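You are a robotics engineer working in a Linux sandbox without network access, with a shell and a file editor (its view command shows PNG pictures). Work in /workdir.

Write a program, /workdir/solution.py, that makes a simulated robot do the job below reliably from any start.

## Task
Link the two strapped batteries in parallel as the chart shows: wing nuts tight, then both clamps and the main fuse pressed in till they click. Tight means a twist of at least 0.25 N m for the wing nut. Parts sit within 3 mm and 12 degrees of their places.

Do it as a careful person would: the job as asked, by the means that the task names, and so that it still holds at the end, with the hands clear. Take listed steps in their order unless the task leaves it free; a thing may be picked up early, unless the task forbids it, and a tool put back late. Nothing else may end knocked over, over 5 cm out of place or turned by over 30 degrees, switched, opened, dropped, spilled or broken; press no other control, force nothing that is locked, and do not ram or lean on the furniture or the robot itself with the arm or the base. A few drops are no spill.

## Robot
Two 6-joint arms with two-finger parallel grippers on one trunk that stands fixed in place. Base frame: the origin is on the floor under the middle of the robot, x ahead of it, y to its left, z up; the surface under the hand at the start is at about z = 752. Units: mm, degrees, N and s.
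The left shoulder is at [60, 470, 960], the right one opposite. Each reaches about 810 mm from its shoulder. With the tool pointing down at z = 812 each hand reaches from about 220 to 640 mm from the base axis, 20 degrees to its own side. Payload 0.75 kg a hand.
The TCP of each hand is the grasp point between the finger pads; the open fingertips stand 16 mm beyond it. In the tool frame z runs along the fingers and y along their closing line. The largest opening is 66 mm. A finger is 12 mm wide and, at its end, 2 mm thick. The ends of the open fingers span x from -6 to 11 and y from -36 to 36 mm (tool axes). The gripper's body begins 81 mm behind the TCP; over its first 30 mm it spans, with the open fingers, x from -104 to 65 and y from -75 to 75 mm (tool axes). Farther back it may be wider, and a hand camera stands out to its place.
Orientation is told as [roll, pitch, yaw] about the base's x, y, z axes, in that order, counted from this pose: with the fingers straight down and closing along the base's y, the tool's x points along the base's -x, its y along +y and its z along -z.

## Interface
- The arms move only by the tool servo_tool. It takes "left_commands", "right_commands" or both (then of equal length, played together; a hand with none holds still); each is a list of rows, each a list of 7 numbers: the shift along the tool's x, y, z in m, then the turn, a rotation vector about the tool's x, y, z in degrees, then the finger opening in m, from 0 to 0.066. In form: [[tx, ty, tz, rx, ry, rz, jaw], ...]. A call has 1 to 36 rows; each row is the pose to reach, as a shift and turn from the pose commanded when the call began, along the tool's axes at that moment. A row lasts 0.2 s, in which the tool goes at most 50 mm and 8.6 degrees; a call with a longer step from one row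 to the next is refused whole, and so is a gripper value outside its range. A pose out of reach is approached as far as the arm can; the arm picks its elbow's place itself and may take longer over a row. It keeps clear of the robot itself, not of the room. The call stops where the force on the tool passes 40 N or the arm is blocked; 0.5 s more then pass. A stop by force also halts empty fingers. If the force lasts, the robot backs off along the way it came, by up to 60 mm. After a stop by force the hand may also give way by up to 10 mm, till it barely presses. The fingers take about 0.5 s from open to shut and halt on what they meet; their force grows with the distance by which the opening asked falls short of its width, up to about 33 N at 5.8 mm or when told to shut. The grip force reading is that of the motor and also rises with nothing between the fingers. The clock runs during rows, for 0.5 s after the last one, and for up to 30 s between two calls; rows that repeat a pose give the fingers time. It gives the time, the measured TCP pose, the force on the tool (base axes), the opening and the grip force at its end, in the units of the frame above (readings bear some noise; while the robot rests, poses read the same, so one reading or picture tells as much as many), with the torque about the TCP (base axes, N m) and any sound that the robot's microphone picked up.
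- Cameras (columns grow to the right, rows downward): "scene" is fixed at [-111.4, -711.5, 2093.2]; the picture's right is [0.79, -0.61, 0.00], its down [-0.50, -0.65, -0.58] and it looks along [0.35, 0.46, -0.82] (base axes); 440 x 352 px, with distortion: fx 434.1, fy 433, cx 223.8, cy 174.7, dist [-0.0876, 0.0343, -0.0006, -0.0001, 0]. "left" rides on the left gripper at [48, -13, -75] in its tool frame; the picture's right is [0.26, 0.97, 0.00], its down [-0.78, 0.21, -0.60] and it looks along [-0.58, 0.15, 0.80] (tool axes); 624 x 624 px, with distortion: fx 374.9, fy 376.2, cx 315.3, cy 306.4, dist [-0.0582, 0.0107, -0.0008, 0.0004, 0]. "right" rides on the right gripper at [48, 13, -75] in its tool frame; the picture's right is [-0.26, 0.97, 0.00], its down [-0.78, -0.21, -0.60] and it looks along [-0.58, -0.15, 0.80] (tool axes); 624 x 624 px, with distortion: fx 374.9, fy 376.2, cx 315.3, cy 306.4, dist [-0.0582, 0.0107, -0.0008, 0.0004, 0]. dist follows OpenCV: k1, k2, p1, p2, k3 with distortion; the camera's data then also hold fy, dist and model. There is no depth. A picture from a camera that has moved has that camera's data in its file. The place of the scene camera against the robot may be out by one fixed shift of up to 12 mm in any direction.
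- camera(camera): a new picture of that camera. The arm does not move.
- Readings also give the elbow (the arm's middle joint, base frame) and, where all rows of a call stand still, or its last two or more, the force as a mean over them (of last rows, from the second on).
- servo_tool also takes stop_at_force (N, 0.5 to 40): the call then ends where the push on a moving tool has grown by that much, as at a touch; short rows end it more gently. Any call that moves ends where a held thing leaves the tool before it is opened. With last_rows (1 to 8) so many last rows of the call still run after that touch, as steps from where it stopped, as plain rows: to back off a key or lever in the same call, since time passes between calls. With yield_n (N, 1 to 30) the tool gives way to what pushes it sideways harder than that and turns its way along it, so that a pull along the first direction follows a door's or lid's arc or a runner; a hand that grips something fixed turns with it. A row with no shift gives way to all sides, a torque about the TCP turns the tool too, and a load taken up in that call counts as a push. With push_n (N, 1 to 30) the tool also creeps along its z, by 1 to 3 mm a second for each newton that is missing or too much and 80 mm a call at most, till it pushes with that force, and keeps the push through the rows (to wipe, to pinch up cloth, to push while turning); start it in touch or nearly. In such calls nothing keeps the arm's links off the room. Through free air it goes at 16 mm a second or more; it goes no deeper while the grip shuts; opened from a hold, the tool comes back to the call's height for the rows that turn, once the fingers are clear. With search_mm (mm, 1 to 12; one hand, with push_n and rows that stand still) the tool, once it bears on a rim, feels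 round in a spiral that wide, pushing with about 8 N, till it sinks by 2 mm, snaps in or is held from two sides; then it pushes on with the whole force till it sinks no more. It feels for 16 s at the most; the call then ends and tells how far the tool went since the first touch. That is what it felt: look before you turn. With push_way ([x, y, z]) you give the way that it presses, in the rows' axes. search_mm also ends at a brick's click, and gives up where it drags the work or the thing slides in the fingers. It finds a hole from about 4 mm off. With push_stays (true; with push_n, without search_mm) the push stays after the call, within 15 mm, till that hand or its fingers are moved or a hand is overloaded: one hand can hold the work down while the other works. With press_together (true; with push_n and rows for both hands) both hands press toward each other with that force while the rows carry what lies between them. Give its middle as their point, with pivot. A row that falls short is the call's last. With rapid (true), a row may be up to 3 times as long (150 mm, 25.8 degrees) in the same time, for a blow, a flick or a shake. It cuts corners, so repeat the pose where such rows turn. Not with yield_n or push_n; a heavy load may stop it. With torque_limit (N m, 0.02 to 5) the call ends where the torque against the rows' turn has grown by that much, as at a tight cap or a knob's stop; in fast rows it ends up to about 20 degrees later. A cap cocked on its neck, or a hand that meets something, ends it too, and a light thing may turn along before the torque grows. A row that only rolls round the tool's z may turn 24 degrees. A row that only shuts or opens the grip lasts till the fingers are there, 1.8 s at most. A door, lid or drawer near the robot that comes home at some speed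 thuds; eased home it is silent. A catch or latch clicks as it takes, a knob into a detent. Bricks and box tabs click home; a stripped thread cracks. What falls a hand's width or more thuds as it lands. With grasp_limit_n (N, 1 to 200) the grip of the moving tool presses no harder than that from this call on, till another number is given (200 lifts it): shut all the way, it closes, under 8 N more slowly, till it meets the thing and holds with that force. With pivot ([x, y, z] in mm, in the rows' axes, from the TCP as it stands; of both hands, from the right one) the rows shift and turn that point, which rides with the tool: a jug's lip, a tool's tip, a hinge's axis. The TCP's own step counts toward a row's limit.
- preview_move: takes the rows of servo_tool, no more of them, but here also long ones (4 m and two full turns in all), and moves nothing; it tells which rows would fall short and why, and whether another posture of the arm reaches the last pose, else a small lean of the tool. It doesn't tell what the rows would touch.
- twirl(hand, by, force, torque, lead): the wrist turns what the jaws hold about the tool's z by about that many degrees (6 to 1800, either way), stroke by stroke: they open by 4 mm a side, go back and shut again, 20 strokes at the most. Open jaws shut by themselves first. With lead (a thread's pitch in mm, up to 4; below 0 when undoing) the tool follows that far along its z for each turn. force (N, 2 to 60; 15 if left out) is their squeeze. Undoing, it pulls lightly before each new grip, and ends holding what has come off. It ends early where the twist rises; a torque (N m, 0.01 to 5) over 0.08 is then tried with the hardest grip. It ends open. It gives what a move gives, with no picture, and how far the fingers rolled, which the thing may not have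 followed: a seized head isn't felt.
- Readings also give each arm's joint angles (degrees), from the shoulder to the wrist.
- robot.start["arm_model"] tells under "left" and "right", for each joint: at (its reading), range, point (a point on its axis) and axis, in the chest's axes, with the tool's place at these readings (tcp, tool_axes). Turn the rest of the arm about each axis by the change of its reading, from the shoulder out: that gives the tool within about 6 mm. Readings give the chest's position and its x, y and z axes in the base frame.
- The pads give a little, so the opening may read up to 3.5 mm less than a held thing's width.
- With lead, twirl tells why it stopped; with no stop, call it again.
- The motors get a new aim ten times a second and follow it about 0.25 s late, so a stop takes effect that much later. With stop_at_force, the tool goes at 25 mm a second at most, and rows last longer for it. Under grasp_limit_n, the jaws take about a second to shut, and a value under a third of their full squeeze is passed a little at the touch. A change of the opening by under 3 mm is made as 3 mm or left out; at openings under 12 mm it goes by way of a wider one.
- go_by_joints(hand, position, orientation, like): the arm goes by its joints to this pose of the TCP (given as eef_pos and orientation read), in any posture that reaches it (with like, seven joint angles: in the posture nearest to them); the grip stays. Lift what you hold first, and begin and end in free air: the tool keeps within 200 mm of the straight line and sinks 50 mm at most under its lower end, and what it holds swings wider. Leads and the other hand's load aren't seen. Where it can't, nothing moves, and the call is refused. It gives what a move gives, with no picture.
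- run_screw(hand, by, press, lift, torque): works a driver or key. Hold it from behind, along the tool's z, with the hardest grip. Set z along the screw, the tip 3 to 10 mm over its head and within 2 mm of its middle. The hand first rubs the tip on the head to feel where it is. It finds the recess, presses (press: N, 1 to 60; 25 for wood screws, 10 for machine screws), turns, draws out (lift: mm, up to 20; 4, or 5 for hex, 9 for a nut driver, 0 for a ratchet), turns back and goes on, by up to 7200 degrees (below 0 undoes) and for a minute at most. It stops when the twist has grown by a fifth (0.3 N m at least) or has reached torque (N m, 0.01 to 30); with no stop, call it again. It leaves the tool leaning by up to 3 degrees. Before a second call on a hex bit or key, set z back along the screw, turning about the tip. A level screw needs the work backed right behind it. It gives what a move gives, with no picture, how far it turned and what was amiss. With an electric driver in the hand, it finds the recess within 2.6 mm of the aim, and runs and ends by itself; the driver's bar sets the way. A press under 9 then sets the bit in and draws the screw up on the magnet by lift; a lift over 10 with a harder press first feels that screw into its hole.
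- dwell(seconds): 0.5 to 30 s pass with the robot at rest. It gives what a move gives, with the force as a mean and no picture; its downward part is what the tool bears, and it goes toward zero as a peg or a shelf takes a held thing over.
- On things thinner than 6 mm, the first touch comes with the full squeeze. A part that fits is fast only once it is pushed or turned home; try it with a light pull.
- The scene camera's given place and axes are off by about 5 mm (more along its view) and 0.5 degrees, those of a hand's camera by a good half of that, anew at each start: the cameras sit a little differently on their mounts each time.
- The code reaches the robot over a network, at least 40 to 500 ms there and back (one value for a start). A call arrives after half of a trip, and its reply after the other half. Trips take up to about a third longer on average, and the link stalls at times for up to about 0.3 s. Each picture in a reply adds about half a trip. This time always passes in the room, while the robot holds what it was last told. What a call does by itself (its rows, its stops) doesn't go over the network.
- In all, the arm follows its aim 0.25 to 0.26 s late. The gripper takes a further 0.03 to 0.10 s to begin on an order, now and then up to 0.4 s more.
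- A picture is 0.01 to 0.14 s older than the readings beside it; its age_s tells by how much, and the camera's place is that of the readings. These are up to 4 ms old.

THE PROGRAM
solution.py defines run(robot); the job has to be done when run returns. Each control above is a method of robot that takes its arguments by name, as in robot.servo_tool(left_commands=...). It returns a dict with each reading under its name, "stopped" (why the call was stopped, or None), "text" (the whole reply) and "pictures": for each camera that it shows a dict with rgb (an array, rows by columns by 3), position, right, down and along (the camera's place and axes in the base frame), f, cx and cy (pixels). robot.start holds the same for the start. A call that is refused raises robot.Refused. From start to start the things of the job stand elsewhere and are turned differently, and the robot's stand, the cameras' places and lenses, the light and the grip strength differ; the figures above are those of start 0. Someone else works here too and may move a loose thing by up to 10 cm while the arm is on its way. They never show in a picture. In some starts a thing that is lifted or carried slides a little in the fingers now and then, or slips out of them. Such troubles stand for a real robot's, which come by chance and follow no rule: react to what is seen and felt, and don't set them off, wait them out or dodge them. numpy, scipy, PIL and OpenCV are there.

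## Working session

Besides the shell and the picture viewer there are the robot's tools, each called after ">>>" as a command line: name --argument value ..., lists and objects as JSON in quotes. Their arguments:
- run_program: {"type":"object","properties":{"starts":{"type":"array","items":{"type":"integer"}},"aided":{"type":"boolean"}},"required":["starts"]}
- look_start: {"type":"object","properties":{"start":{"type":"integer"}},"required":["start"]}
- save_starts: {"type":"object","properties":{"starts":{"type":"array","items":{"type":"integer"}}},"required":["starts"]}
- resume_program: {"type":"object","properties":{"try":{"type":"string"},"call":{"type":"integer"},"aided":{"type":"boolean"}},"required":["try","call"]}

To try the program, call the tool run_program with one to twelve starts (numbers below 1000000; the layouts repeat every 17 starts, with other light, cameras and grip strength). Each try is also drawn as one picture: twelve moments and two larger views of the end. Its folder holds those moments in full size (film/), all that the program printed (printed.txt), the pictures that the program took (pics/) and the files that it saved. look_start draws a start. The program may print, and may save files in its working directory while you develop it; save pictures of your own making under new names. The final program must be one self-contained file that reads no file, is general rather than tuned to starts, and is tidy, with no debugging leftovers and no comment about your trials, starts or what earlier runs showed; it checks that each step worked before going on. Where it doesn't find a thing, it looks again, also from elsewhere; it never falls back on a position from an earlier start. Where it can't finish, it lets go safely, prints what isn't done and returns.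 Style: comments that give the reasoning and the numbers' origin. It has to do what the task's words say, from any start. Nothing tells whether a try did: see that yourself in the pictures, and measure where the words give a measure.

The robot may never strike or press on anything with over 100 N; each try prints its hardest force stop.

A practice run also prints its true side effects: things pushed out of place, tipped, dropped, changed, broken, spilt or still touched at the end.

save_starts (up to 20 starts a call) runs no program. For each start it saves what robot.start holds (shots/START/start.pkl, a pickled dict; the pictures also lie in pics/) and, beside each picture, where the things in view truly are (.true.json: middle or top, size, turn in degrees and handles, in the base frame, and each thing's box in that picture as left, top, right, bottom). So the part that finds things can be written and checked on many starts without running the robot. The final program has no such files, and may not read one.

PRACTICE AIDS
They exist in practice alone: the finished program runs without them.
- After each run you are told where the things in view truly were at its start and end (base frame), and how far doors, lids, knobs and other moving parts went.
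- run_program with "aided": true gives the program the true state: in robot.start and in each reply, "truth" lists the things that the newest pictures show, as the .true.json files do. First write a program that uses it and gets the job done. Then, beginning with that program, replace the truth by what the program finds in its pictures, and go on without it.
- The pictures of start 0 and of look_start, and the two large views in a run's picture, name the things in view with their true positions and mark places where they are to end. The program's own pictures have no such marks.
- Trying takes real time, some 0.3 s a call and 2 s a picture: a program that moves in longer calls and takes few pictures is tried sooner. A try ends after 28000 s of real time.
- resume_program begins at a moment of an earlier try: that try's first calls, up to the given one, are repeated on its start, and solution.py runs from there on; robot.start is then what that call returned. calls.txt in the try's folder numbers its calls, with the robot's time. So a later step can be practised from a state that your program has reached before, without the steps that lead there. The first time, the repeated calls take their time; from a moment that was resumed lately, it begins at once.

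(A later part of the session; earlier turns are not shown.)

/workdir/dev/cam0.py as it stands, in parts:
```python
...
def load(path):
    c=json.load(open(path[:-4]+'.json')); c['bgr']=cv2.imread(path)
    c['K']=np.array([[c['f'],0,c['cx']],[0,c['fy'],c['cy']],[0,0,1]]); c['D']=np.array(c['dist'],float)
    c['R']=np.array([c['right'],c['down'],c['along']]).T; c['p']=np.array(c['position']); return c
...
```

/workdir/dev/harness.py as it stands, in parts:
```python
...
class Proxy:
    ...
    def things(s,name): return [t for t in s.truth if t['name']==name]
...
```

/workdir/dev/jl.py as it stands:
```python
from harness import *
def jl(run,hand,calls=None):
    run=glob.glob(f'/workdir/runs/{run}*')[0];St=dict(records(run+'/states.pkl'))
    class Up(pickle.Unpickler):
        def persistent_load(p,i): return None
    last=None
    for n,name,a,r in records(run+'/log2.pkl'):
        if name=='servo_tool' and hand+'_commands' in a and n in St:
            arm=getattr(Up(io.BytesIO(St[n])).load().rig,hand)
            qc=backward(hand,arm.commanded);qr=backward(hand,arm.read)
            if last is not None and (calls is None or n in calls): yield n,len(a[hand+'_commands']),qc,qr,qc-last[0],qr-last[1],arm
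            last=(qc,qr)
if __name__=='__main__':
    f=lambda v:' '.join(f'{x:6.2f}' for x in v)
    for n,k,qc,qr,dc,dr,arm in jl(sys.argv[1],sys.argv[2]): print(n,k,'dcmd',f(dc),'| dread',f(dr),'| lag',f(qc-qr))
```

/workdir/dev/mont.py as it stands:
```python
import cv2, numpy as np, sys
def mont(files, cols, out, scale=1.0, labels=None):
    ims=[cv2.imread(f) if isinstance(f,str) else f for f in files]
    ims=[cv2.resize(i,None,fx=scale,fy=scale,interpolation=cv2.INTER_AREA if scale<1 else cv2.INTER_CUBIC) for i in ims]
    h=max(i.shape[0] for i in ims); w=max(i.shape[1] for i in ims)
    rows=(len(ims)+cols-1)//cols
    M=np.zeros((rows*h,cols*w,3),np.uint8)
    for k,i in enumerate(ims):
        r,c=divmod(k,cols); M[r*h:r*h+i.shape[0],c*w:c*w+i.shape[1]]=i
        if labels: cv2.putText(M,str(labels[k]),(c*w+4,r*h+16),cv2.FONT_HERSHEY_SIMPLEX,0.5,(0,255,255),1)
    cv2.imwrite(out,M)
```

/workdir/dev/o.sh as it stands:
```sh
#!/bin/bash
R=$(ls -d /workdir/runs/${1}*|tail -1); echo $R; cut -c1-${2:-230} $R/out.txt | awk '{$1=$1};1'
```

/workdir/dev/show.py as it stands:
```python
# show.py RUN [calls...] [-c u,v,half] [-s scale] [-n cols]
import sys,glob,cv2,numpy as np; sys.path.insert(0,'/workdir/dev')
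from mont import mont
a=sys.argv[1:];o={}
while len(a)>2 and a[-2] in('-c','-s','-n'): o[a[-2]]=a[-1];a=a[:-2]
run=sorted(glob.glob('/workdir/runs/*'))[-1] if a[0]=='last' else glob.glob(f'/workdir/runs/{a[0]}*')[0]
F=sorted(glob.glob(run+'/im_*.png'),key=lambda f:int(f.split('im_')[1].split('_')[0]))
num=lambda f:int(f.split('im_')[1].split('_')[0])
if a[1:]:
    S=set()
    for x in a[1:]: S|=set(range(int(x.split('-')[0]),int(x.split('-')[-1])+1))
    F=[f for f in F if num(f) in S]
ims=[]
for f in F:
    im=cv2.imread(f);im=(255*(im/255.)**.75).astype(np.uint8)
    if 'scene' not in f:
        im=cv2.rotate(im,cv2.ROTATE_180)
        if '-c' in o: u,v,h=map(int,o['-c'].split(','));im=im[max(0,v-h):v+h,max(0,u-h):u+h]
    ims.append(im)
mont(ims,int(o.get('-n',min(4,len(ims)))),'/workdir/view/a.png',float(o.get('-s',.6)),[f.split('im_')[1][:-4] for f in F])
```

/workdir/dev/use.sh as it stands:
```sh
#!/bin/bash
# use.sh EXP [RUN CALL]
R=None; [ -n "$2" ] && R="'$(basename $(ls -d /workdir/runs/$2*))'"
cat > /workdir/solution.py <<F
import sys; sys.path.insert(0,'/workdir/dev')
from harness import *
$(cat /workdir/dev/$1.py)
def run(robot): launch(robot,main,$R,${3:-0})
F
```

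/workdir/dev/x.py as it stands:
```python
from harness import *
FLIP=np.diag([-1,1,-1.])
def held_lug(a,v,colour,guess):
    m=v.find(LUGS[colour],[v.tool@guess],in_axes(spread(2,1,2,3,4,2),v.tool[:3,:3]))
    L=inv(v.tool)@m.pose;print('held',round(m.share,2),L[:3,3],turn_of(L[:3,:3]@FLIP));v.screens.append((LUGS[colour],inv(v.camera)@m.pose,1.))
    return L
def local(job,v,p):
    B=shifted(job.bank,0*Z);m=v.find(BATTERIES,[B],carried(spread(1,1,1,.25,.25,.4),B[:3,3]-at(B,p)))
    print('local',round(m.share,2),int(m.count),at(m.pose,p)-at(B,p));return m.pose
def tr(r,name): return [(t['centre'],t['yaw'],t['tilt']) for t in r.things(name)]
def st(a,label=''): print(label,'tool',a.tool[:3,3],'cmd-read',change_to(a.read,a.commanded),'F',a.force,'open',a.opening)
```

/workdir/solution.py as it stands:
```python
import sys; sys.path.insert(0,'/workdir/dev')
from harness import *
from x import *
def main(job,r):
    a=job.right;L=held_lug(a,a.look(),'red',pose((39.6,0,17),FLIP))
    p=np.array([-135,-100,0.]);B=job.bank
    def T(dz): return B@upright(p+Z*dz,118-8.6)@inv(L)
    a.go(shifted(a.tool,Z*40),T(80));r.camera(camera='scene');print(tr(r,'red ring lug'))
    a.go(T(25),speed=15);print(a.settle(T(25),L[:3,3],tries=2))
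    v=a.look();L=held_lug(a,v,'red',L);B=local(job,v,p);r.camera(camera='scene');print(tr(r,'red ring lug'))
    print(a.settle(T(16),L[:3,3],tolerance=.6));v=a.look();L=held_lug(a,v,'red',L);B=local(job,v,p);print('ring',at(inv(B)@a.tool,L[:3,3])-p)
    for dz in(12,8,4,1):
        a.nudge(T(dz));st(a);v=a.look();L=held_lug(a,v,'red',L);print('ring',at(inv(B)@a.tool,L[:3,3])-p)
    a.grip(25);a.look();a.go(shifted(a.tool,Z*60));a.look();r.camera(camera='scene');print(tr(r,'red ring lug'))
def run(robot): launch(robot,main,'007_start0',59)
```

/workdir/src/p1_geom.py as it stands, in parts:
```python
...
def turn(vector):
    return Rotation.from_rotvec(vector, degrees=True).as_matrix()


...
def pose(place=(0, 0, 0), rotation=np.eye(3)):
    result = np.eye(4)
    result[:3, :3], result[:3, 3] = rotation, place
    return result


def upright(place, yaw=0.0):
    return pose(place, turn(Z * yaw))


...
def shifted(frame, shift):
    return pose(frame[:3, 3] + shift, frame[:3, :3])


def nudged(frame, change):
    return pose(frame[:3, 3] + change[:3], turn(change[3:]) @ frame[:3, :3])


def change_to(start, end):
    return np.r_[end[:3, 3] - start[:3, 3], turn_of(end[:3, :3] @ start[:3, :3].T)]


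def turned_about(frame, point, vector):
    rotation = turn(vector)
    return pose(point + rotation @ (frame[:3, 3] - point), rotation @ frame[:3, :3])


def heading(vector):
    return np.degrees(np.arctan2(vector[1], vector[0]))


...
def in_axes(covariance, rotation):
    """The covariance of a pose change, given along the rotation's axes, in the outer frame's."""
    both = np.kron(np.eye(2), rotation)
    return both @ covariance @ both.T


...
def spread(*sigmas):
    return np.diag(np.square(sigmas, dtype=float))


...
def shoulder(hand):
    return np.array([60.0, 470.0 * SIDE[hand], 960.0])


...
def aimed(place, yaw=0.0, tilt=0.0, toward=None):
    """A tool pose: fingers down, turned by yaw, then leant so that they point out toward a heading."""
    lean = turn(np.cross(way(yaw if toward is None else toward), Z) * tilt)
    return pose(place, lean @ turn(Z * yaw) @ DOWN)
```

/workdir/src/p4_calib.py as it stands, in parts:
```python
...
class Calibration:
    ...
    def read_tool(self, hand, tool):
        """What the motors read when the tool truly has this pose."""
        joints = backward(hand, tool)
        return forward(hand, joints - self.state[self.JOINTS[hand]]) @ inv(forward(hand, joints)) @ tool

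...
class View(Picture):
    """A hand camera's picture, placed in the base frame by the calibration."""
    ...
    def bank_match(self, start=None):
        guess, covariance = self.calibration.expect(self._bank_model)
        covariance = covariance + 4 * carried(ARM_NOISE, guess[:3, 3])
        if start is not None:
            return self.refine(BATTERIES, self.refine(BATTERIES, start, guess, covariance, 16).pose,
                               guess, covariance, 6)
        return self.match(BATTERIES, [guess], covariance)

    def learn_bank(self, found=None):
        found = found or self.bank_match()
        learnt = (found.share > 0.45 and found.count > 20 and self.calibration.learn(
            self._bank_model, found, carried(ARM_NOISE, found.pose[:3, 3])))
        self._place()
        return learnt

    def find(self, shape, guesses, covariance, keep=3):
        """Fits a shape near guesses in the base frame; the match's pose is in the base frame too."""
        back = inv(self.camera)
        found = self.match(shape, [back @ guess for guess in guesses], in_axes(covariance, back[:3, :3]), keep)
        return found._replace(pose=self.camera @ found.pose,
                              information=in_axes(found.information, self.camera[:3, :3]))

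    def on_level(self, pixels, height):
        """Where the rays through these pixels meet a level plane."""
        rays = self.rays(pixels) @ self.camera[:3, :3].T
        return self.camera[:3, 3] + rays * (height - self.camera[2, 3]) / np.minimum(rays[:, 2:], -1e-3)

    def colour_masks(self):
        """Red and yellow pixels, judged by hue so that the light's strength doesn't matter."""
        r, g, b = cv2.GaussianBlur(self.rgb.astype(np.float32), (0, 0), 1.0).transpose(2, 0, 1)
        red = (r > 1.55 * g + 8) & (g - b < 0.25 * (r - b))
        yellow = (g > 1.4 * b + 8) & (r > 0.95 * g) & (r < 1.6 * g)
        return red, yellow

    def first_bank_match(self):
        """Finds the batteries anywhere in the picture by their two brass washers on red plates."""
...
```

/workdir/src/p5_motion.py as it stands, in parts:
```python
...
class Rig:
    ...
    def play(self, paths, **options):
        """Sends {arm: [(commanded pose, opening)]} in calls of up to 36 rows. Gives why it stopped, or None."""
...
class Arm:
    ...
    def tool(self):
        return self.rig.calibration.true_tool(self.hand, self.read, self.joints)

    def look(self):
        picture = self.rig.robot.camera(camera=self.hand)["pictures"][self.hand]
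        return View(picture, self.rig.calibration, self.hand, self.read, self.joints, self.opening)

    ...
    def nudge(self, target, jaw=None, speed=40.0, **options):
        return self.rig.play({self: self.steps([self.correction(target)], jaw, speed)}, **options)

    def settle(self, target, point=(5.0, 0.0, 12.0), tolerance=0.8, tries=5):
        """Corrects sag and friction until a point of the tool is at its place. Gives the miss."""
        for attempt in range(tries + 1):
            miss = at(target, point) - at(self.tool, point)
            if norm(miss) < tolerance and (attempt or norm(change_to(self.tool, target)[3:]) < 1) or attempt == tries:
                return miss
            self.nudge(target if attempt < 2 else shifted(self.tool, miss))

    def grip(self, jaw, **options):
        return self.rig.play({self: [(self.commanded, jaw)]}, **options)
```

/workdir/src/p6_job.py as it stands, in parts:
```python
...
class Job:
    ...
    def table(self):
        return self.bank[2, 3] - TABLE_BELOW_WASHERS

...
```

```bash
cd /workdir; cat >> dev/x.py <<'E'
def near(r,name,p): return min(r.things(name),key=lambda t:norm(np.array(t['centre'])-p))
def tip(p,yaw,tilt=0,toward=None,x=4.):
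    t=aimed((0,0,0),yaw,tilt,toward);return shifted(t,np.array(p,float)-t[:3,:3]@[x,0,16])
def held(a,v,shape,guess,sig=(1.5,1,1.5,2,4,3)):
    m=v.find(shape,[v.tool@guess],in_axes(spread(*sig),v.tool[:3,:3]))
    L=inv(v.tool)@m.pose;print('held',round(m.share,2),L[:3,3],'chg',change_to(guess,L));v.screens.append((shape,inv(v.camera)@m.pose,1.))
    return L
def snd(a): return a.rig.reply['text']
E
cat > dev/e4.py <<'E'
from x import *
def main(job,r):
    a=job.right
    N=upright((363,-319,740),14);yaw=104
    a.go(shifted(a.tool,Z*40),tip((363,-319,1020),yaw),tip((363,-319,790),yaw),jaw=54)
    m=a.look().find(NUT,[N],spread(3,3,3,.3,.3,4));N=m.pose;print(m.share,N[:3,3],heading(N[:3,0]))
    G=tip(at(N,Z*12.5),heading(N[:3,0])+90)
    a.nudge(shifted(G,Z*8));print(a.settle(G,(4,0,16),1.));v=a.look();N=v.find(NUT,[N],spread(1,1,1,.3,.3,2)).pose
    L=inv(a.tool)@N;a.grip(0);st(a,'grip')
    a.go(shifted(G,Z*30));L=held(a,a.look(),NUT,L)
    p=np.array([-135,-100,0.]);B=job.bank
    def T(dz,yaw=150): 
        t=aimed((0,0,0),yaw);return shifted(t,at(B,p+Z*dz)-at(t,L[:3,3]))
    a.go(shifted(G,Z*250),T(60),T(24));v=a.look();L=held(a,v,NUT,L);B=local(job,v,p)
    print(a.settle(T(16),L[:3,3],.6));v=a.look();L=held(a,v,NUT,L);B=local(job,v,p);print('nut',at(inv(B)@a.tool,L[:3,3])-p)
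E
dev/use.sh e4 009 86
```

```text
(no output)
```

>>> resume_program --try "runs/009_start0" --call 86 --aided true

```text
start 0: the program ran to its end; ended at 91 s after 16 calls; force stops 0; side effects: twin red nut1 is still touched; picture: runs/010_start0/film.png
truly, at the start (base frame, mm): red ring lug middle [266.0, -259.0, 746.0], turned -95.0 degrees; red ring lug middle [331.0, -409.0, 746.0], turned 141.0 degrees; black ring lug middle [315.0, 541.0, 746.0], turned -69.0 degrees; black ring lug middle [296.0, 379.0, 746.0], turned 55.0 degrees; wing nut middle [365.0, -215.0, 751.0], turned -33.0 degrees; wing nut middle [363.0, -319.0, 751.0], turned 14.0 degrees; red push-on clamp middle [630.0, -429.0, 752.0], turned 174.0 degrees; wing nut middle [411.0, 356.0, 751.0], turned -22.0 degrees; wing nut middle [363.0, 401.0, 751.0], turned 5.0 degrees; black push-on clamp middle [607.0, 566.0, 752.0], turned 5.0 degrees; main fuse middle [583.0, 501.0, 759.0], turned -3.0 degrees; red link middle [275.0, -344.0, 745.0]
truly, at the end (base frame, mm): red ring lug middle [302.0, 151.0, 929.0], turned -127.0 degrees; red ring lug middle [277.0, -11.0, 929.0], turned 109.0 degrees; black ring lug middle [315.0, 541.0, 746.0], turned -69.0 degrees; black ring lug middle [296.0, 379.0, 746.0], turned 55.0 degrees; wing nut middle [365.0, -215.0, 751.0], turned -33.0 degrees; wing nut middle [285.0, -30.0, 948.0], turned 60.0 degrees; red push-on clamp middle [630.0, -429.0, 752.0], turned 174.0 degrees; wing nut middle [411.0, 356.0, 751.0], turned -22.0 degrees; wing nut middle [363.0, 401.0, 751.0], turned 5.0 degrees; black push-on clamp middle [607.0, 566.0, 752.0], turned 5.0 degrees; main fuse middle [583.0, 501.0, 759.0], turned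 -3.0 degrees; red link middle [264.0, 74.0, 925.0]; black link middle [331.0, 457.0, 745.0]; black feed middle [497.0, 467.0, 745.0]; fuse rest middle [583.0, 499.0, 746.0], turned -3.0 degrees; red feed middle [491.0, -332.0, 745.0]
```

```bash
cd /workdir; dev/o.sh; python3 dev/show.py last 87-200 -s .6 -n 5 -c 312,400,220
```

```text
/workdir/runs/010_start0
[88 t79] 0.754254116948228 [ 365.09 -318.37 740.22] 13.841239437044225
[94 t84] [-1.06 0.21 0.17]
[96 t85] grip tool [ 365.47 -316.43 768.53] cmd-read [ 0.01 -4.17 -0.09 -0.63 -0.19 -0.47] F [-1.8 -1.8 0.9] open 36.9
[98 t86] held 0.68 [ 3.57 -0.15 28.11] chg [ 0.02 -0.9 -0.14 0.44 0.27 0.08]
[100 t90] held 0.77 [ 3.61 -0.14 27.94] chg [ 0.04 0.01 -0.16 -0.24 -0.01 0.01]
[100 t90] local 0.78 60 [ 2.11 -0.41 -0.44]
[101 t90] [0.21 0.03 0.34]
[102 t90] held 0.77 [ 3.61 -0.11 27.97] chg [-0.01 0.03 0.03 -0.08 0.04 -0.2 ]
[102 t90] local 0.83 53 [ 2.15 -0.69 -0.15]
[102 t90] nut [-0.26 0.25 15.34]
[102 t90] real 31
```

View /workdir/view/a.png

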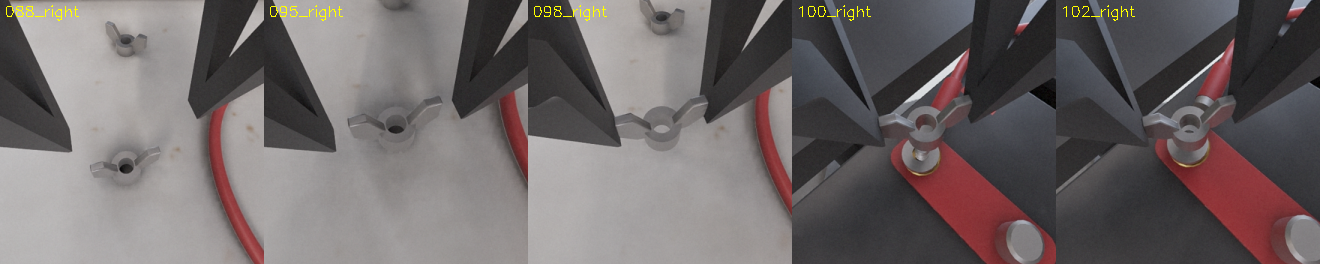

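```bash
cd /workdir; cat > dev/e5.py <<'E'
from x import *
def main(job,r):
    a=job.right;L=pose((3.6,-.1,28),FLIP@turn(Z*90))
    S=at(job.bank,[-135,-100,0.])+[2.15,-.7,-.15]
    def rep(l): print(l,'nut',at(a.tool,L[:3,3])-S,'yaw',round(heading(-a.tool[:3,0])),'F',a.force,'T',a.rig.reply['right_ft_torque'],'lag',change_to(a.read,a.commanded)[:3],a.opening)
    for k in range(3):
        job.rig.play({a:[(shifted(a.commanded,-Z*3),0)]});rep('down')
    held(a,a.look(),NUT,L);print(near(r,'wing nut',S))
    def spin(deg,jaw,dz=0,**o):
        c=at(a.commanded,L[:3,3]);n=int(np.ceil(abs(deg)/22.5))
        return job.rig.play({a:[(shifted(turned_about(a.commanded,c,Z*deg*k/n),Z*dz*k/n),jaw) for k in range(1,n+1)]},rapid=True,**o)
    for k in range(2): spin(-90,0);rep('turn')
    held(a,a.look(),NUT,L);print(near(r,'wing nut',S))
    for k in range(3):
        a.grip(48);rep('open');a.look();print(near(r,'wing nut',S));spin(180,48);a.grip(0);rep('shut');spin(-180,0);rep('turn')
    held(a,a.look(),NUT,L);print(near(r,'wing nut',S))
E
dev/use.sh e5 010 102
```

```text
(no output)
```

>>> resume_program --try "runs/010_start0" --call 102 --aided true

```text
start 0: the program ran to its end; ended at 118 s after 23 calls; force stops 0; side effects: twin red nut1 is still touched; picture: runs/011_start0/film.png
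truly, at the start (base frame, mm): red ring lug middle [266.0, -259.0, 746.0], turned -95.0 degrees; red ring lug middle [331.0, -409.0, 746.0], turned 141.0 degrees; black ring lug middle [315.0, 541.0, 746.0], turned -69.0 degrees; black ring lug middle [296.0, 379.0, 746.0], turned 55.0 degrees; wing nut middle [365.0, -215.0, 751.0], turned -33.0 degrees; wing nut middle [363.0, -319.0, 751.0], turned 14.0 degrees; red push-on clamp middle [630.0, -429.0, 752.0], turned 174.0 degrees; wing nut middle [411.0, 356.0, 751.0], turned -22.0 degrees; wing nut middle [363.0, 401.0, 751.0], turned 5.0 degrees; black push-on clamp middle [607.0, 566.0, 752.0], turned 5.0 degrees; main fuse middle [583.0, 501.0, 759.0], turned -3.0 degrees; red link middle [275.0, -344.0, 745.0]
truly, at the end (base frame, mm): red ring lug middle [302.0, 151.0, 929.0], turned -127.0 degrees; red ring lug middle [277.0, -11.0, 929.0], turned 109.0 degrees; black ring lug middle [315.0, 541.0, 746.0], turned -69.0 degrees; black ring lug middle [296.0, 379.0, 746.0], turned 55.0 degrees; wing nut middle [365.0, -215.0, 751.0], turned -33.0 degrees; wing nut middle [285.0, -30.0, 942.0], turned 63.0 degrees; red push-on clamp middle [630.0, -429.0, 752.0], turned 174.0 degrees; wing nut middle [411.0, 356.0, 751.0], turned -22.0 degrees; wing nut middle [363.0, 401.0, 751.0], turned 5.0 degrees; black push-on clamp middle [607.0, 566.0, 752.0], turned 5.0 degrees; main fuse middle [583.0, 501.0, 759.0], turned -3.0 degrees; red link middle [264.0, 74.0, 925.0]; black link middle [331.0, 457.0, 745.0]; black feed middle [497.0, 467.0, 745.0]; red feed middle [491.0, -332.0, 745.0]; fuse rest middle [583.0, 499.0, 746.0], turned -3.0 degrees
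```

```bash
cd /workdir; dev/o.sh; python3 dev/show.py last 103-200 -s .8 -n 6 -c 312,400,140
```

```text
/workdir/runs/011_start0
[103 t91] down nut [-0.29 0.33 12.41] yaw 150 F [0. 0.7 1.4] T [-0.02, 0.0, -0.04] lag [-2.06 -0.97 -4.15] 36.9
[104 t92] down nut [ 0.07 0.16 11.32] yaw 150 F [1. 1.7 7.4] T [-0.18, 0.2, -0.03] lag [-2.36 -0.77 -6.05] 36.9
[105 t93] down nut [ 0.07 0.17 11.22] yaw 150 F [ 1.1 0.2 11.5] T [-0.24, 0.2, -0.01] lag [-2.36 -0.77 -8.95] 36.9
[106 t93] held 0.78 [ 3.68 0.16 27.89] chg [ 0.08 0.26 -0.11 -0.13 0.13 -0.05]
[106 t93] {'name': 'wing nut', 'centre': [285.0, -30.0, 944.0], 'size': [38.0, 17.0, 23.0], 'yaw': 60.0, 'tilt': 0, 'foot_top_z': [933.0, 956.0]}
[107 t94] turn nut [-1.02 0.34 10.66] yaw 61 F [-0.4 -1.3 11.1] T [-0.31, -0.04, 0.08] lag [-1.19 -0.91 -8.45] 36.9
[108 t96] turn nut [-1.44 1.49 9.77] yaw -29 F [-0.1 1.2 10. ] T [-0.42, 0.26, 0.07] lag [-0.94 -1.88 -7.45] 36.9
[109 t96] held 0.83 [ 4.04 -0.4 27.19] chg [ 0.44 -0.3 -0.81 1.59 0.79 -0.16]
[109 t96] {'name': 'wing nut', 'centre': [285.0, -30.0, 944.0], 'size': [38.0, 17.0, 23.0], 'yaw': -119.0, 'tilt': 0, 'foot_top_z': [932.0, 955.0]}
[110 t98] open nut [-1.49 1.76 9.68] yaw -29 F [0.9 1.6 0.4] T [0.01, 0.02, 0.04] lag [-0.84 -2.08 -7.35] 47.9
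[111 t98] {'name': 'wing nut', 'centre': [285.0, -30.0, 944.0], 'size': [38.0, 17.0, 23.0], 'yaw': -120.0, 'tilt': 0, 'foot_top_z': [932.0, 955.0]}
[113 t102] shut nut [ 1.28 -0.73 3.2 ] yaw 150 F [-0.1 -3.5 0. ] T [0.03, -0.02, -0.06] lag [-3.66 -0.07 -0.95] 36.9
[114 t104] turn nut [-3.12 2.34 2.43] yaw -29 F [1.6 2.5 4.6] T [-0.26, 0.19, 0.08] lag [ 0.56 -2.98 -0.15] 36.9
[115 t105] open nut [-2.63 2.1 2.42] yaw -29 F [-0.1 -2.3 0.8] T [0.04, 0.01, 0.0] lag [ 0.16 -2.78 -0.15] 47.9
[116 t105] {'name': 'wing nut', 'centre': [285.0, -30.0, 943.0], 'size': [38.0, 17.0, 23.0], 'yaw': 61.0, 'tilt': 0, 'foot_top_z': [932.0, 955.0]}
[118 t108] shut nut [ 0.22 -0.02 2.6 ] yaw 150 F [-0.9 -1.1 -0.6] T [-0.07, -0.01, -0.09] lag [-2.56 -0.67 -0.35] 36.9
[119 t110] turn nut [-1.81 1.63 1.54] yaw -29 F [2.2 5.8 4.8] T [-0.38, 0.21, 0.05] lag [-0.64 -2.18 0.75] 36.9
[120 t112] open nut [-2.36 1.97 1.54] yaw -29 F [-1. 1. 0.3] T [-0.04, -0.01, -0.07] lag [-0.14 -2.48 0.75] 47.9
[121 t112] {'name': 'wing nut', 'centre': [285.0, -30.0, 943.0], 'size': [38.0, 17.0, 23.0], 'yaw': -118.0, 'tilt': 0, 'foot_top_z': [931.0, 954.0]}
[123 t115] shut nut [-0.49 0.18 2.5 ] yaw 150 F [1. 2.2 0.8] T [-0.17, -0.01, -0.07] lag [-1.86 -0.87 -0.25] 36.9
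[124 t118] turn nut [-1.6 1.57 1.43] yaw -29 F [1.6 5.1 5.3] T [-0.33, 0.27, 0.08] lag [-0.94 -2.28 0.85] 36.9
[125 t118] held 0.79 [ 3.58 -0.32 21.56] chg [-0.02 -0.22 -6.44 0.88 0.95 -2.68]
[125 t118] {'name': 'wing nut', 'centre': [285.0, -30.0, 942.0], 'size': [38.0, 17.0, 23.0], 'yaw': 63.0, 'tilt': 0, 'foot_top_z': [930.0, 953.0]}
[125 t118] real 48
```

View /workdir/view/a.png

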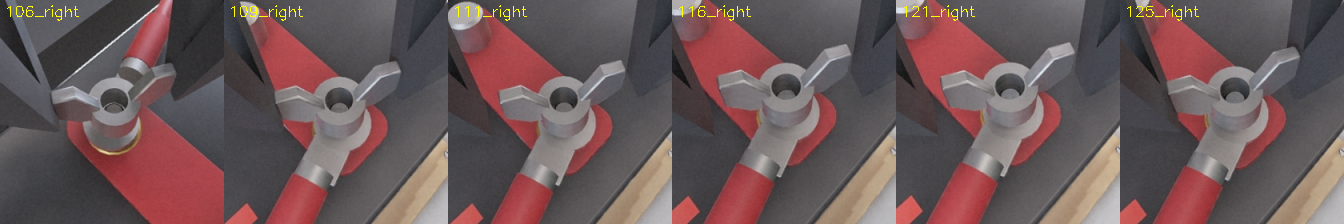

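```bash
cd /workdir
cat > dev/e6.py <<'E'
from x import *
def main(job,r):
    a=job.right;P=np.array([4,0,16.])
    S=at(job.bank,[-135,-100,0.])+[2.15,-.7,-.15]
    def rep(l):
        d=at(a.tool,P)-S;c=at(nudged(a.tool,change_to(a.read,a.commanded)),P)-S
        print(l,'tip r %.1f ang %.0f z %.1f'%(norm(d[:2]),heading(d),d[2]),'cmd r %.1f ang %.0f z %.1f'%(norm(c[:2]),heading(c),c[2]),'F',a.force,'T',a.rig.reply['right_ft_torque'])
    def nut():
        v=a.look();t=near(r,'wing nut',S);print(t['foot_top_z'],t['yaw'])
    a.grip(50);a.go(tip(S+Z*45,0),jaw=50);a.grip(0);nut()
    z=8.5+17;ang=153
    a.go(tip(S+Z*(z+10)+14*way(ang),0),tip(S+Z*z+14*way(ang),0));rep('in')
    def stir(deg,step,R=15):
        nonlocal z,ang
        rows=[]
        for k in range(int(deg/step)):
            ang-=step;z-=1.25*step/360;rows.append((job.rig.calibration.read_tool('right',tip(S+Z*z+R*way(ang),0)),0))
        job.rig.play({a:rows});rep('stir')
    stir(720,45);nut();stir(720,30);nut()
    for k in range(10): stir(90,30)
    nut()
E
dev/use.sh e6 011 125
```

```text
(no output)
```

>>> resume_program --try "runs/011_start0" --call 125 --aided true

```text
start 0: the program ran to its end; ended at 143 s after 20 calls; force stops 0; side effects: none; picture: runs/012_start0/film.png
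truly, at the start (base frame, mm): red ring lug middle [266.0, -259.0, 746.0], turned -95.0 degrees; red ring lug middle [331.0, -409.0, 746.0], turned 141.0 degrees; black ring lug middle [315.0, 541.0, 746.0], turned -69.0 degrees; black ring lug middle [296.0, 379.0, 746.0], turned 55.0 degrees; wing nut middle [365.0, -215.0, 751.0], turned -33.0 degrees; wing nut middle [363.0, -319.0, 751.0], turned 14.0 degrees; red push-on clamp middle [630.0, -429.0, 752.0], turned 174.0 degrees; wing nut middle [411.0, 356.0, 751.0], turned -22.0 degrees; wing nut middle [363.0, 401.0, 751.0], turned 5.0 degrees; black push-on clamp middle [607.0, 566.0, 752.0], turned 5.0 degrees; main fuse middle [583.0, 501.0, 759.0], turned -3.0 degrees; red link middle [275.0, -344.0, 745.0]
truly, at the end (base frame, mm): red ring lug middle [302.0, 151.0, 929.0], turned -127.0 degrees; red ring lug middle [277.0, -11.0, 929.0], turned 109.0 degrees; black ring lug middle [315.0, 541.0, 746.0], turned -69.0 degrees; black ring lug middle [296.0, 379.0, 746.0], turned 55.0 degrees; wing nut middle [365.0, -215.0, 751.0], turned -33.0 degrees; wing nut middle [285.0, -30.0, 940.0], turned 95.0 degrees; red push-on clamp middle [630.0, -429.0, 752.0], turned 174.0 degrees; wing nut middle [411.0, 356.0, 751.0], turned -22.0 degrees; wing nut middle [363.0, 401.0, 751.0], turned 5.0 degrees; black push-on clamp middle [607.0, 566.0, 752.0], turned 5.0 degrees; main fuse middle [583.0, 501.0, 759.0], turned -3.0 degrees; red link middle [264.0, 74.0, 925.0]; black link middle [331.0, 457.0, 745.0]; black feed middle [497.0, 467.0, 745.0]; red feed middle [491.0, -332.0, 745.0]; fuse rest middle [583.0, 499.0, 746.0], turned -3.0 degrees
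```

```bash
cd /workdir; dev/o.sh; python3 dev/show.py last 126-200 -s .8 -n 6 -c 312,400,160
```

```text
/workdir/runs/012_start0
[129 t121] [930.0, 953.0] 63.0
[130 t122] in tip r 13.1 ang 142 z 29.6 cmd r 14.0 ang 153 z 25.5 F [-0.1 0.5 0.7] T [-0.04, 0.04, 0.04]
[131 t126] stir tip r 8.4 ang 161 z 23.0 cmd r 15.0 ang 153 z 23.0 F [-1.7 -5.6 -0.7] T [0.01, -0.08, 0.07]
[132 t126] [930.0, 953.0] -143.0
[133 t132] stir tip r 1.8 ang -124 z 19.9 cmd r 14.9 ang 153 z 20.5 F [-0.8 -3.9 0.2] T [-0.01, 0.05, 0.03]
[134 t132] [929.0, 952.0] 32.0
[135 t133] stir tip r 16.3 ang 82 z 19.9 cmd r 15.0 ang 63 z 20.2 F [-3.4 -5.5 -0.5] T [0.01, -0.05, -0.03]
[136 t134] stir tip r 7.5 ang 29 z 18.8 cmd r 14.9 ang -27 z 19.9 F [2.5 9.6 4.8] T [-0.07, -0.01, 0.0]
[137 t135] stir tip r 6.5 ang -135 z 20.6 cmd r 15.0 ang -117 z 19.6 F [ 5.2 11.2 4.5] T [0.0, 0.06, 0.08]
[138 t136] stir tip r 11.8 ang 159 z 18.6 cmd r 15.0 ang 153 z 19.3 F [-2.3 -5. -0.1] T [0.05, 0.0, 0.01]
[139 t138] stir tip r 13.4 ang 114 z 22.1 cmd r 14.9 ang 63 z 18.9 F [ -9.9 -14.9 4. ] T [0.01, -0.04, -0.11]
[140 t139] stir tip r 6.9 ang 109 z 17.4 cmd r 6.9 ang 109 z 17.4 F [-0.2 9.2 4.8] T [0.0, 0.03, -0.01]
[141 t140] stir tip r 7.0 ang -127 z 20.9 cmd r 15.0 ang -117 z 18.3 F [ 1.5 17.3 3.7] T [0.38, -0.02, 0.05]
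[142 t141] stir tip r 5.2 ang -114 z 20.4 cmd r 14.9 ang 153 z 18.0 F [-2.2 -5.2 1. ] T [0.1, 0.02, 0.03]
[143 t142] stir tip r 19.9 ang -2 z 18.7 cmd r 19.9 ang -2 z 18.7 F [-3.4 -5.1 -1.5] T [0.06, 0.08, -0.02]
[144 t143] stir tip r 14.9 ang -9 z 8.4 cmd r 14.9 ang -27 z 17.3 F [ 2.9 7.2 -0.3] T [-0.02, 0.0, -0.04]
[145 t143] [928.0, 951.0] 95.0
[145 t143] real 44
```

View /workdir/view/a.png

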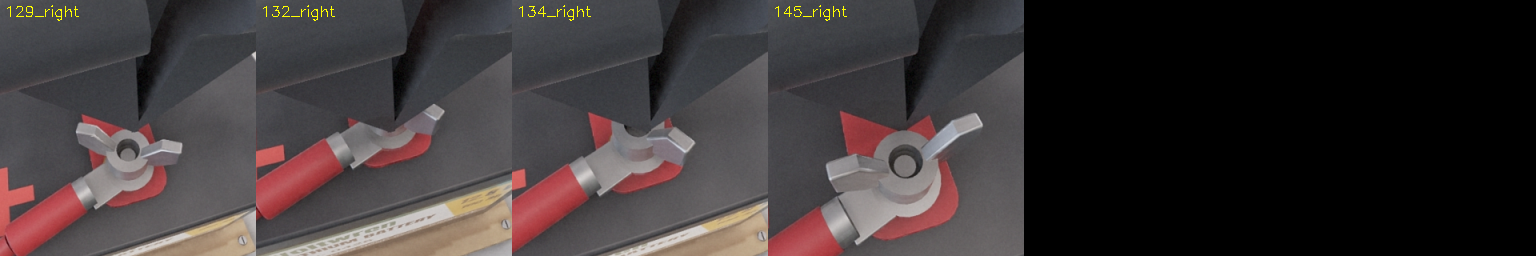

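```bash
cd /workdir
cat dev/t_first.py; cat > dev/banks.py <<'E'
from harness import *
class R: pass
out={}
for s in range(17):
    st=pickle.load(open(f'/workdir/shots/{s}/start.pkl','rb'));r=R();r.start=st;rig=Rig(r);best=None
    for a in(rig.left,rig.right):
        v=View(st['pictures'][a.hand],rig.calibration,a.hand,a.read,a.joints,a.opening);m=v.first_bank_match()
        if m and m.share>.7:
            B=v.camera@m.pose;e=v.camera[:3,3];p=at(B,-X*135);p=e+(p-e)*(922-e[2])/(p[2]-e[2]);best=(best or [])+[p+X*135]
    if best: out[s]=np.mean(best,0)
def need(h,p,reach=600):
    d=p-shoulder(h)
    for t in range(0,80):
        z=aimed((0,0,0),heading(d),t)[:3,2]
        if norm(d-z*215.7)<reach: return t
    return 99
for s,b in out.items():
    print(s,b[:2].round(),*[f"{n}: L{need('left',p)} R{need('right',p)} |" for n,p in(('farL',np.r_[b[:2]+[135,100],935]),('farR',np.r_[b[:2]+[135,-100],935]),('nearL',np.r_[b[:2]+[-135,100],935]),('nearR',np.r_[b[:2]+[-135,-100],935]))])
pickle.dump(out,open('/workdir/dev/banks.pkl','wb'))
E
python3 dev/banks.py
```

```text
from lib import *
for i in range(17):
    d=pickle.load(open(f'shots/{i}/start.pkl','rb'))
    class R: start=d
    rig=Rig(R);c=rig.calibration;out=[]
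    for a in(rig.left,rig.right):
        v=View(d['pictures'][a.hand],c,a.hand,a.read,a.joints,a.opening)
        red,yellow=v.colour_masks();n,_,st,ce=cv2.connectedComponentsWithStats(yellow.astype(np.uint8));best=None
        for (l,t,w,h,ar),cc in zip(st[1:],ce[1:]):
            if ar>50 and red[max(0,t-8):t+h+8,max(0,l-8):l+w+8].mean()>.15:
                p=v.on_level(cc,918)[0];m=v.bank_match(inv(v.camera)@upright(p+[135,-100*a.side,0]))
                if best is None or m.count>best.count: best=m
        if best: out.append((round(best.share,2),int(best.count),v.learn_bank(best)))
    print(i,out,c.state[24:],np.sqrt(np.diag(c.covariance))[24:],c.state[:6],c.state[12:18])
5 [423.  96.] farL: L0 R99 | farR: L31 R29 | nearL: L0 R35 | nearR: L0 R0 |
8 [477. 116.] farL: L11 R99 | farR: L38 R44 | nearL: L0 R46 | nearR: L0 R0 |
12 [469.  15.] farL: L21 R69 | farR: L59 R25 | nearL: L0 R20 | nearR: L13 R0 |
14 [481. 141.] farL: L9 R99 | farR: L35 R51 | nearL: L0 R55 | nearR: L0 R5 |
16 [426. -20.] farL: L17 R47 | farR: L57 R11 | nearL: L0 R8 | nearR: L17 R0 |
```

```bash
cd /workdir; cat > dev/banks.py <<'E'
from harness import *
def need(h,p,reach=600):
    d=p-shoulder(h)
    for t in range(0,80):
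        z=aimed((0,0,0),heading(d),t)[:3,2]
        if norm(d-z*215.7)<reach: return t
    return 99
if __name__=='__main__':
  out={}
  for i in range(17):
    d=pickle.load(open(f'shots/{i}/start.pkl','rb'))
    class R: start=d
    rig=Rig(R);c=rig.calibration;c.state[26]=922;c.covariance[26,26]=1
    for a in(rig.left,rig.right):
        v=View(d['pictures'][a.hand],c,a.hand,a.read,a.joints,a.opening)
        red,yellow=v.colour_masks();n,_,st,ce=cv2.connectedComponentsWithStats(yellow.astype(np.uint8));best=None
        for (l,t,w,h,ar),cc in zip(st[1:],ce[1:]):
            if ar>50 and red[max(0,t-8):t+h+8,max(0,l-8):l+w+8].mean()>.15:
                p=v.on_level(cc,922)[0];m=v.bank_match(inv(v.camera)@upright(p+[135,-100*a.side,0]))
                if best is None or m.count>best.count: best=m
        if best and best.share>.7: v.learn_bank(best)
    b=out[i]=c.state[24:].copy()
    print(i,b.round(),*[f"{n}: L{need('left',p)} R{need('right',p)} |" for n,p in(('farL',np.r_[b[:2]+[135,100],935]),('farR',np.r_[b[:2]+[135,-100],935]),('nearL',np.r_[b[:2]+[-135,100],935]),('nearR',np.r_[b[:2]+[-135,-100],935]))])
  pickle.dump(out,open('/workdir/dev/banks.pkl','wb'))
E
python3 dev/banks.py
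```

```text
0 [419.  74. 922.   0.] farL: L2 R79 | farR: L34 R25 | nearL: L0 R29 | nearR: L0 R0 |
1 [472.  23. 922.  -1.] farL: L21 R74 | farR: L57 R27 | nearL: L0 R22 | nearR: L12 R0 |
2 [454. -74. 922.   2.] farL: L32 R41 | farR: L99 R10 | nearL: L0 R0 | nearR: L33 R0 |
3 [474. -78. 922.  -0.] farL: L37 R45 | farR: L99 R14 | nearL: L0 R0 | nearR: L36 R0 |
4 [509.  59. 922.  -1.] farL: L24 R99 | farR: L58 R41 | nearL: L0 R35 | nearR: L8 R0 |
5 [424.  64. 922.  -2.] farL: L5 R75 | farR: L37 R24 | nearL: L0 R27 | nearR: L0 R0 |
6 [424.  72. 922.  -0.] farL: L4 R99 | farR: L36 R25 | nearL: L0 R29 | nearR: L0 R0 |
7 [419.  72. 922.   1.] farL: L3 R78 | farR: L35 R25 | nearL: L0 R29 | nearR: L0 R0 |
8 [463. 120. 922.   0.] farL: L7 R99 | farR: L35 R42 | nearL: L0 R46 | nearR: L0 R0 |
9 [415.  69. 922.  -1.] farL: L2 R73 | farR: L35 R23 | nearL: L0 R28 | nearR: L0 R0 |
10 [456. 109. 922.  -2.] farL: L7 R99 | farR: L35 R39 | nearL: L0 R42 | nearR: L0 R0 |
11 [468. -83. 922.  -1.] farL: L36 R43 | farR: L99 R12 | nearL: L0 R0 | nearR: L37 R0 |
12 [471.  22. 922.  -1.] farL: L21 R74 | farR: L57 R27 | nearL: L0 R22 | nearR: L12 R0 |
13 [472.  20. 922.  -1.] farL: L21 R73 | farR: L58 R27 | nearL: L0 R22 | nearR: L13 R0 |
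14 [465. 102. 922.  -3.] farL: L9 R99 | farR: L38 R39 | nearL: L0 R41 | nearR: L0 R0 |
15 [523.  71. 922.  -0.] farL: L26 R99 | farR: L59 R47 | nearL: L0 R40 | nearR: L8 R0 |
16 [402. -22. 922.   1.] farL: L13 R42 | farR: L52 R6 | nearL: L0 R5 | nearR: L15 R0 |
```

```bash
cd /workdir
cat > dev/e7.py <<'E'
from x import *
def main(job,r):
    a=job.right;L=pose((3.6,-.1,28),FLIP@turn(Z*90))
    S=at(job.bank,[-135,-100,0.])+[2.15,-.7,-.15]
    def rep(l): print(l,'z %.1f'%(at(a.tool,L[:3,3])-S)[2],'yaw %.1f'%heading(-a.tool[:3,0]),'F',a.force,'T',a.rig.reply['right_ft_torque'],'lag',change_to(a.read,a.commanded)[5].round(1),a.opening)
    def spin(c0,deg,jaw,dz=0,step=22.5):
        c=at(c0,L[:3,3]);n=int(np.ceil(abs(deg)/step))
        return [(shifted(turned_about(c0,c,Z*deg*k/n),Z*dz*k/n),jaw) for k in range(1,n+1)]
    try: print(r.preview_move(right_commands=[[0,0,0,0,0,60,.048]])['text'])
    except Exception as e: print(e)
    a.grip(48)
    try: r.servo_tool(right_commands=[[0,0,0,0,0,-60,.048],[0,0,0,0,0,0,.048]],rapid=True)
    except Exception as e: print(e)
    for k in range(14):
        c=a.commanded;p=[(c,48)]+spin(c,180,48);c=p[-1][0];p+=[(c,48),(c,0)]
        if k<9:
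            p+=spin(c,-180,0,-.6);job.rig.play({a:p},rapid=True);rep('turn')
            continue
        job.rig.play({a:p},rapid=True)
        for j in range(9):
            job.rig.play({a:spin(a.commanded,-20,0)},rapid=True);rep('%d'%k)
            if a.rig.reply['right_ft_torque'][2]>.16: break
        else: continue
        break
    a.look();print(near(r,'wing nut',S))
    for j in range(12):
        job.rig.play({a:spin(a.commanded,-5,0)});rep('tight')
        if j%4==3: a.look();print(near(r,'wing nut',S)['yaw'],tr(r,'red ring lug'))
E
dev/use.sh e7 011 125
```

```text
(no output)
```

>>> resume_program --try "runs/011_start0" --call 125 --aided true

```text
start 0: the program ran to its end; ended at 226 s after 78 calls; force stops 2, the hardest at 64 N; side effects: none; picture: runs/013_start0/film.png
truly, at the start (base frame, mm): red ring lug middle [266.0, -259.0, 746.0], turned -95.0 degrees; red ring lug middle [331.0, -409.0, 746.0], turned 141.0 degrees; black ring lug middle [315.0, 541.0, 746.0], turned -69.0 degrees; black ring lug middle [296.0, 379.0, 746.0], turned 55.0 degrees; wing nut middle [365.0, -215.0, 751.0], turned -33.0 degrees; wing nut middle [363.0, -319.0, 751.0], turned 14.0 degrees; red push-on clamp middle [630.0, -429.0, 752.0], turned 174.0 degrees; wing nut middle [411.0, 356.0, 751.0], turned -22.0 degrees; wing nut middle [363.0, 401.0, 751.0], turned 5.0 degrees; black push-on clamp middle [607.0, 566.0, 752.0], turned 5.0 degrees; main fuse middle [583.0, 501.0, 759.0], turned -3.0 degrees; red link middle [275.0, -344.0, 745.0]
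truly, at the end (base frame, mm): red ring lug middle [282.0, -50.0, 929.0], turned -102.0 degrees; black ring lug middle [315.0, 541.0, 746.0], turned -69.0 degrees; black ring lug middle [296.0, 379.0, 746.0], turned 55.0 degrees; wing nut middle [365.0, -215.0, 751.0], turned -33.0 degrees; wing nut middle [285.0, -30.0, 937.0], turned 64.0 degrees; red push-on clamp middle [630.0, -429.0, 752.0], turned 174.0 degrees; wing nut middle [411.0, 356.0, 751.0], turned -22.0 degrees; wing nut middle [363.0, 401.0, 751.0], turned 5.0 degrees; black push-on clamp middle [607.0, 566.0, 752.0], turned 5.0 degrees; main fuse middle [583.0, 501.0, 759.0], turned -3.0 degrees; red link middle [251.0, -128.0, 917.0]; black link middle [331.0, 457.0, 745.0]; black feed middle [497.0, 467.0, 745.0]; red feed middle [491.0, -332.0, 745.0]; fuse rest middle [583.0, 499.0, 746.0], turned -3.0 degrees
```

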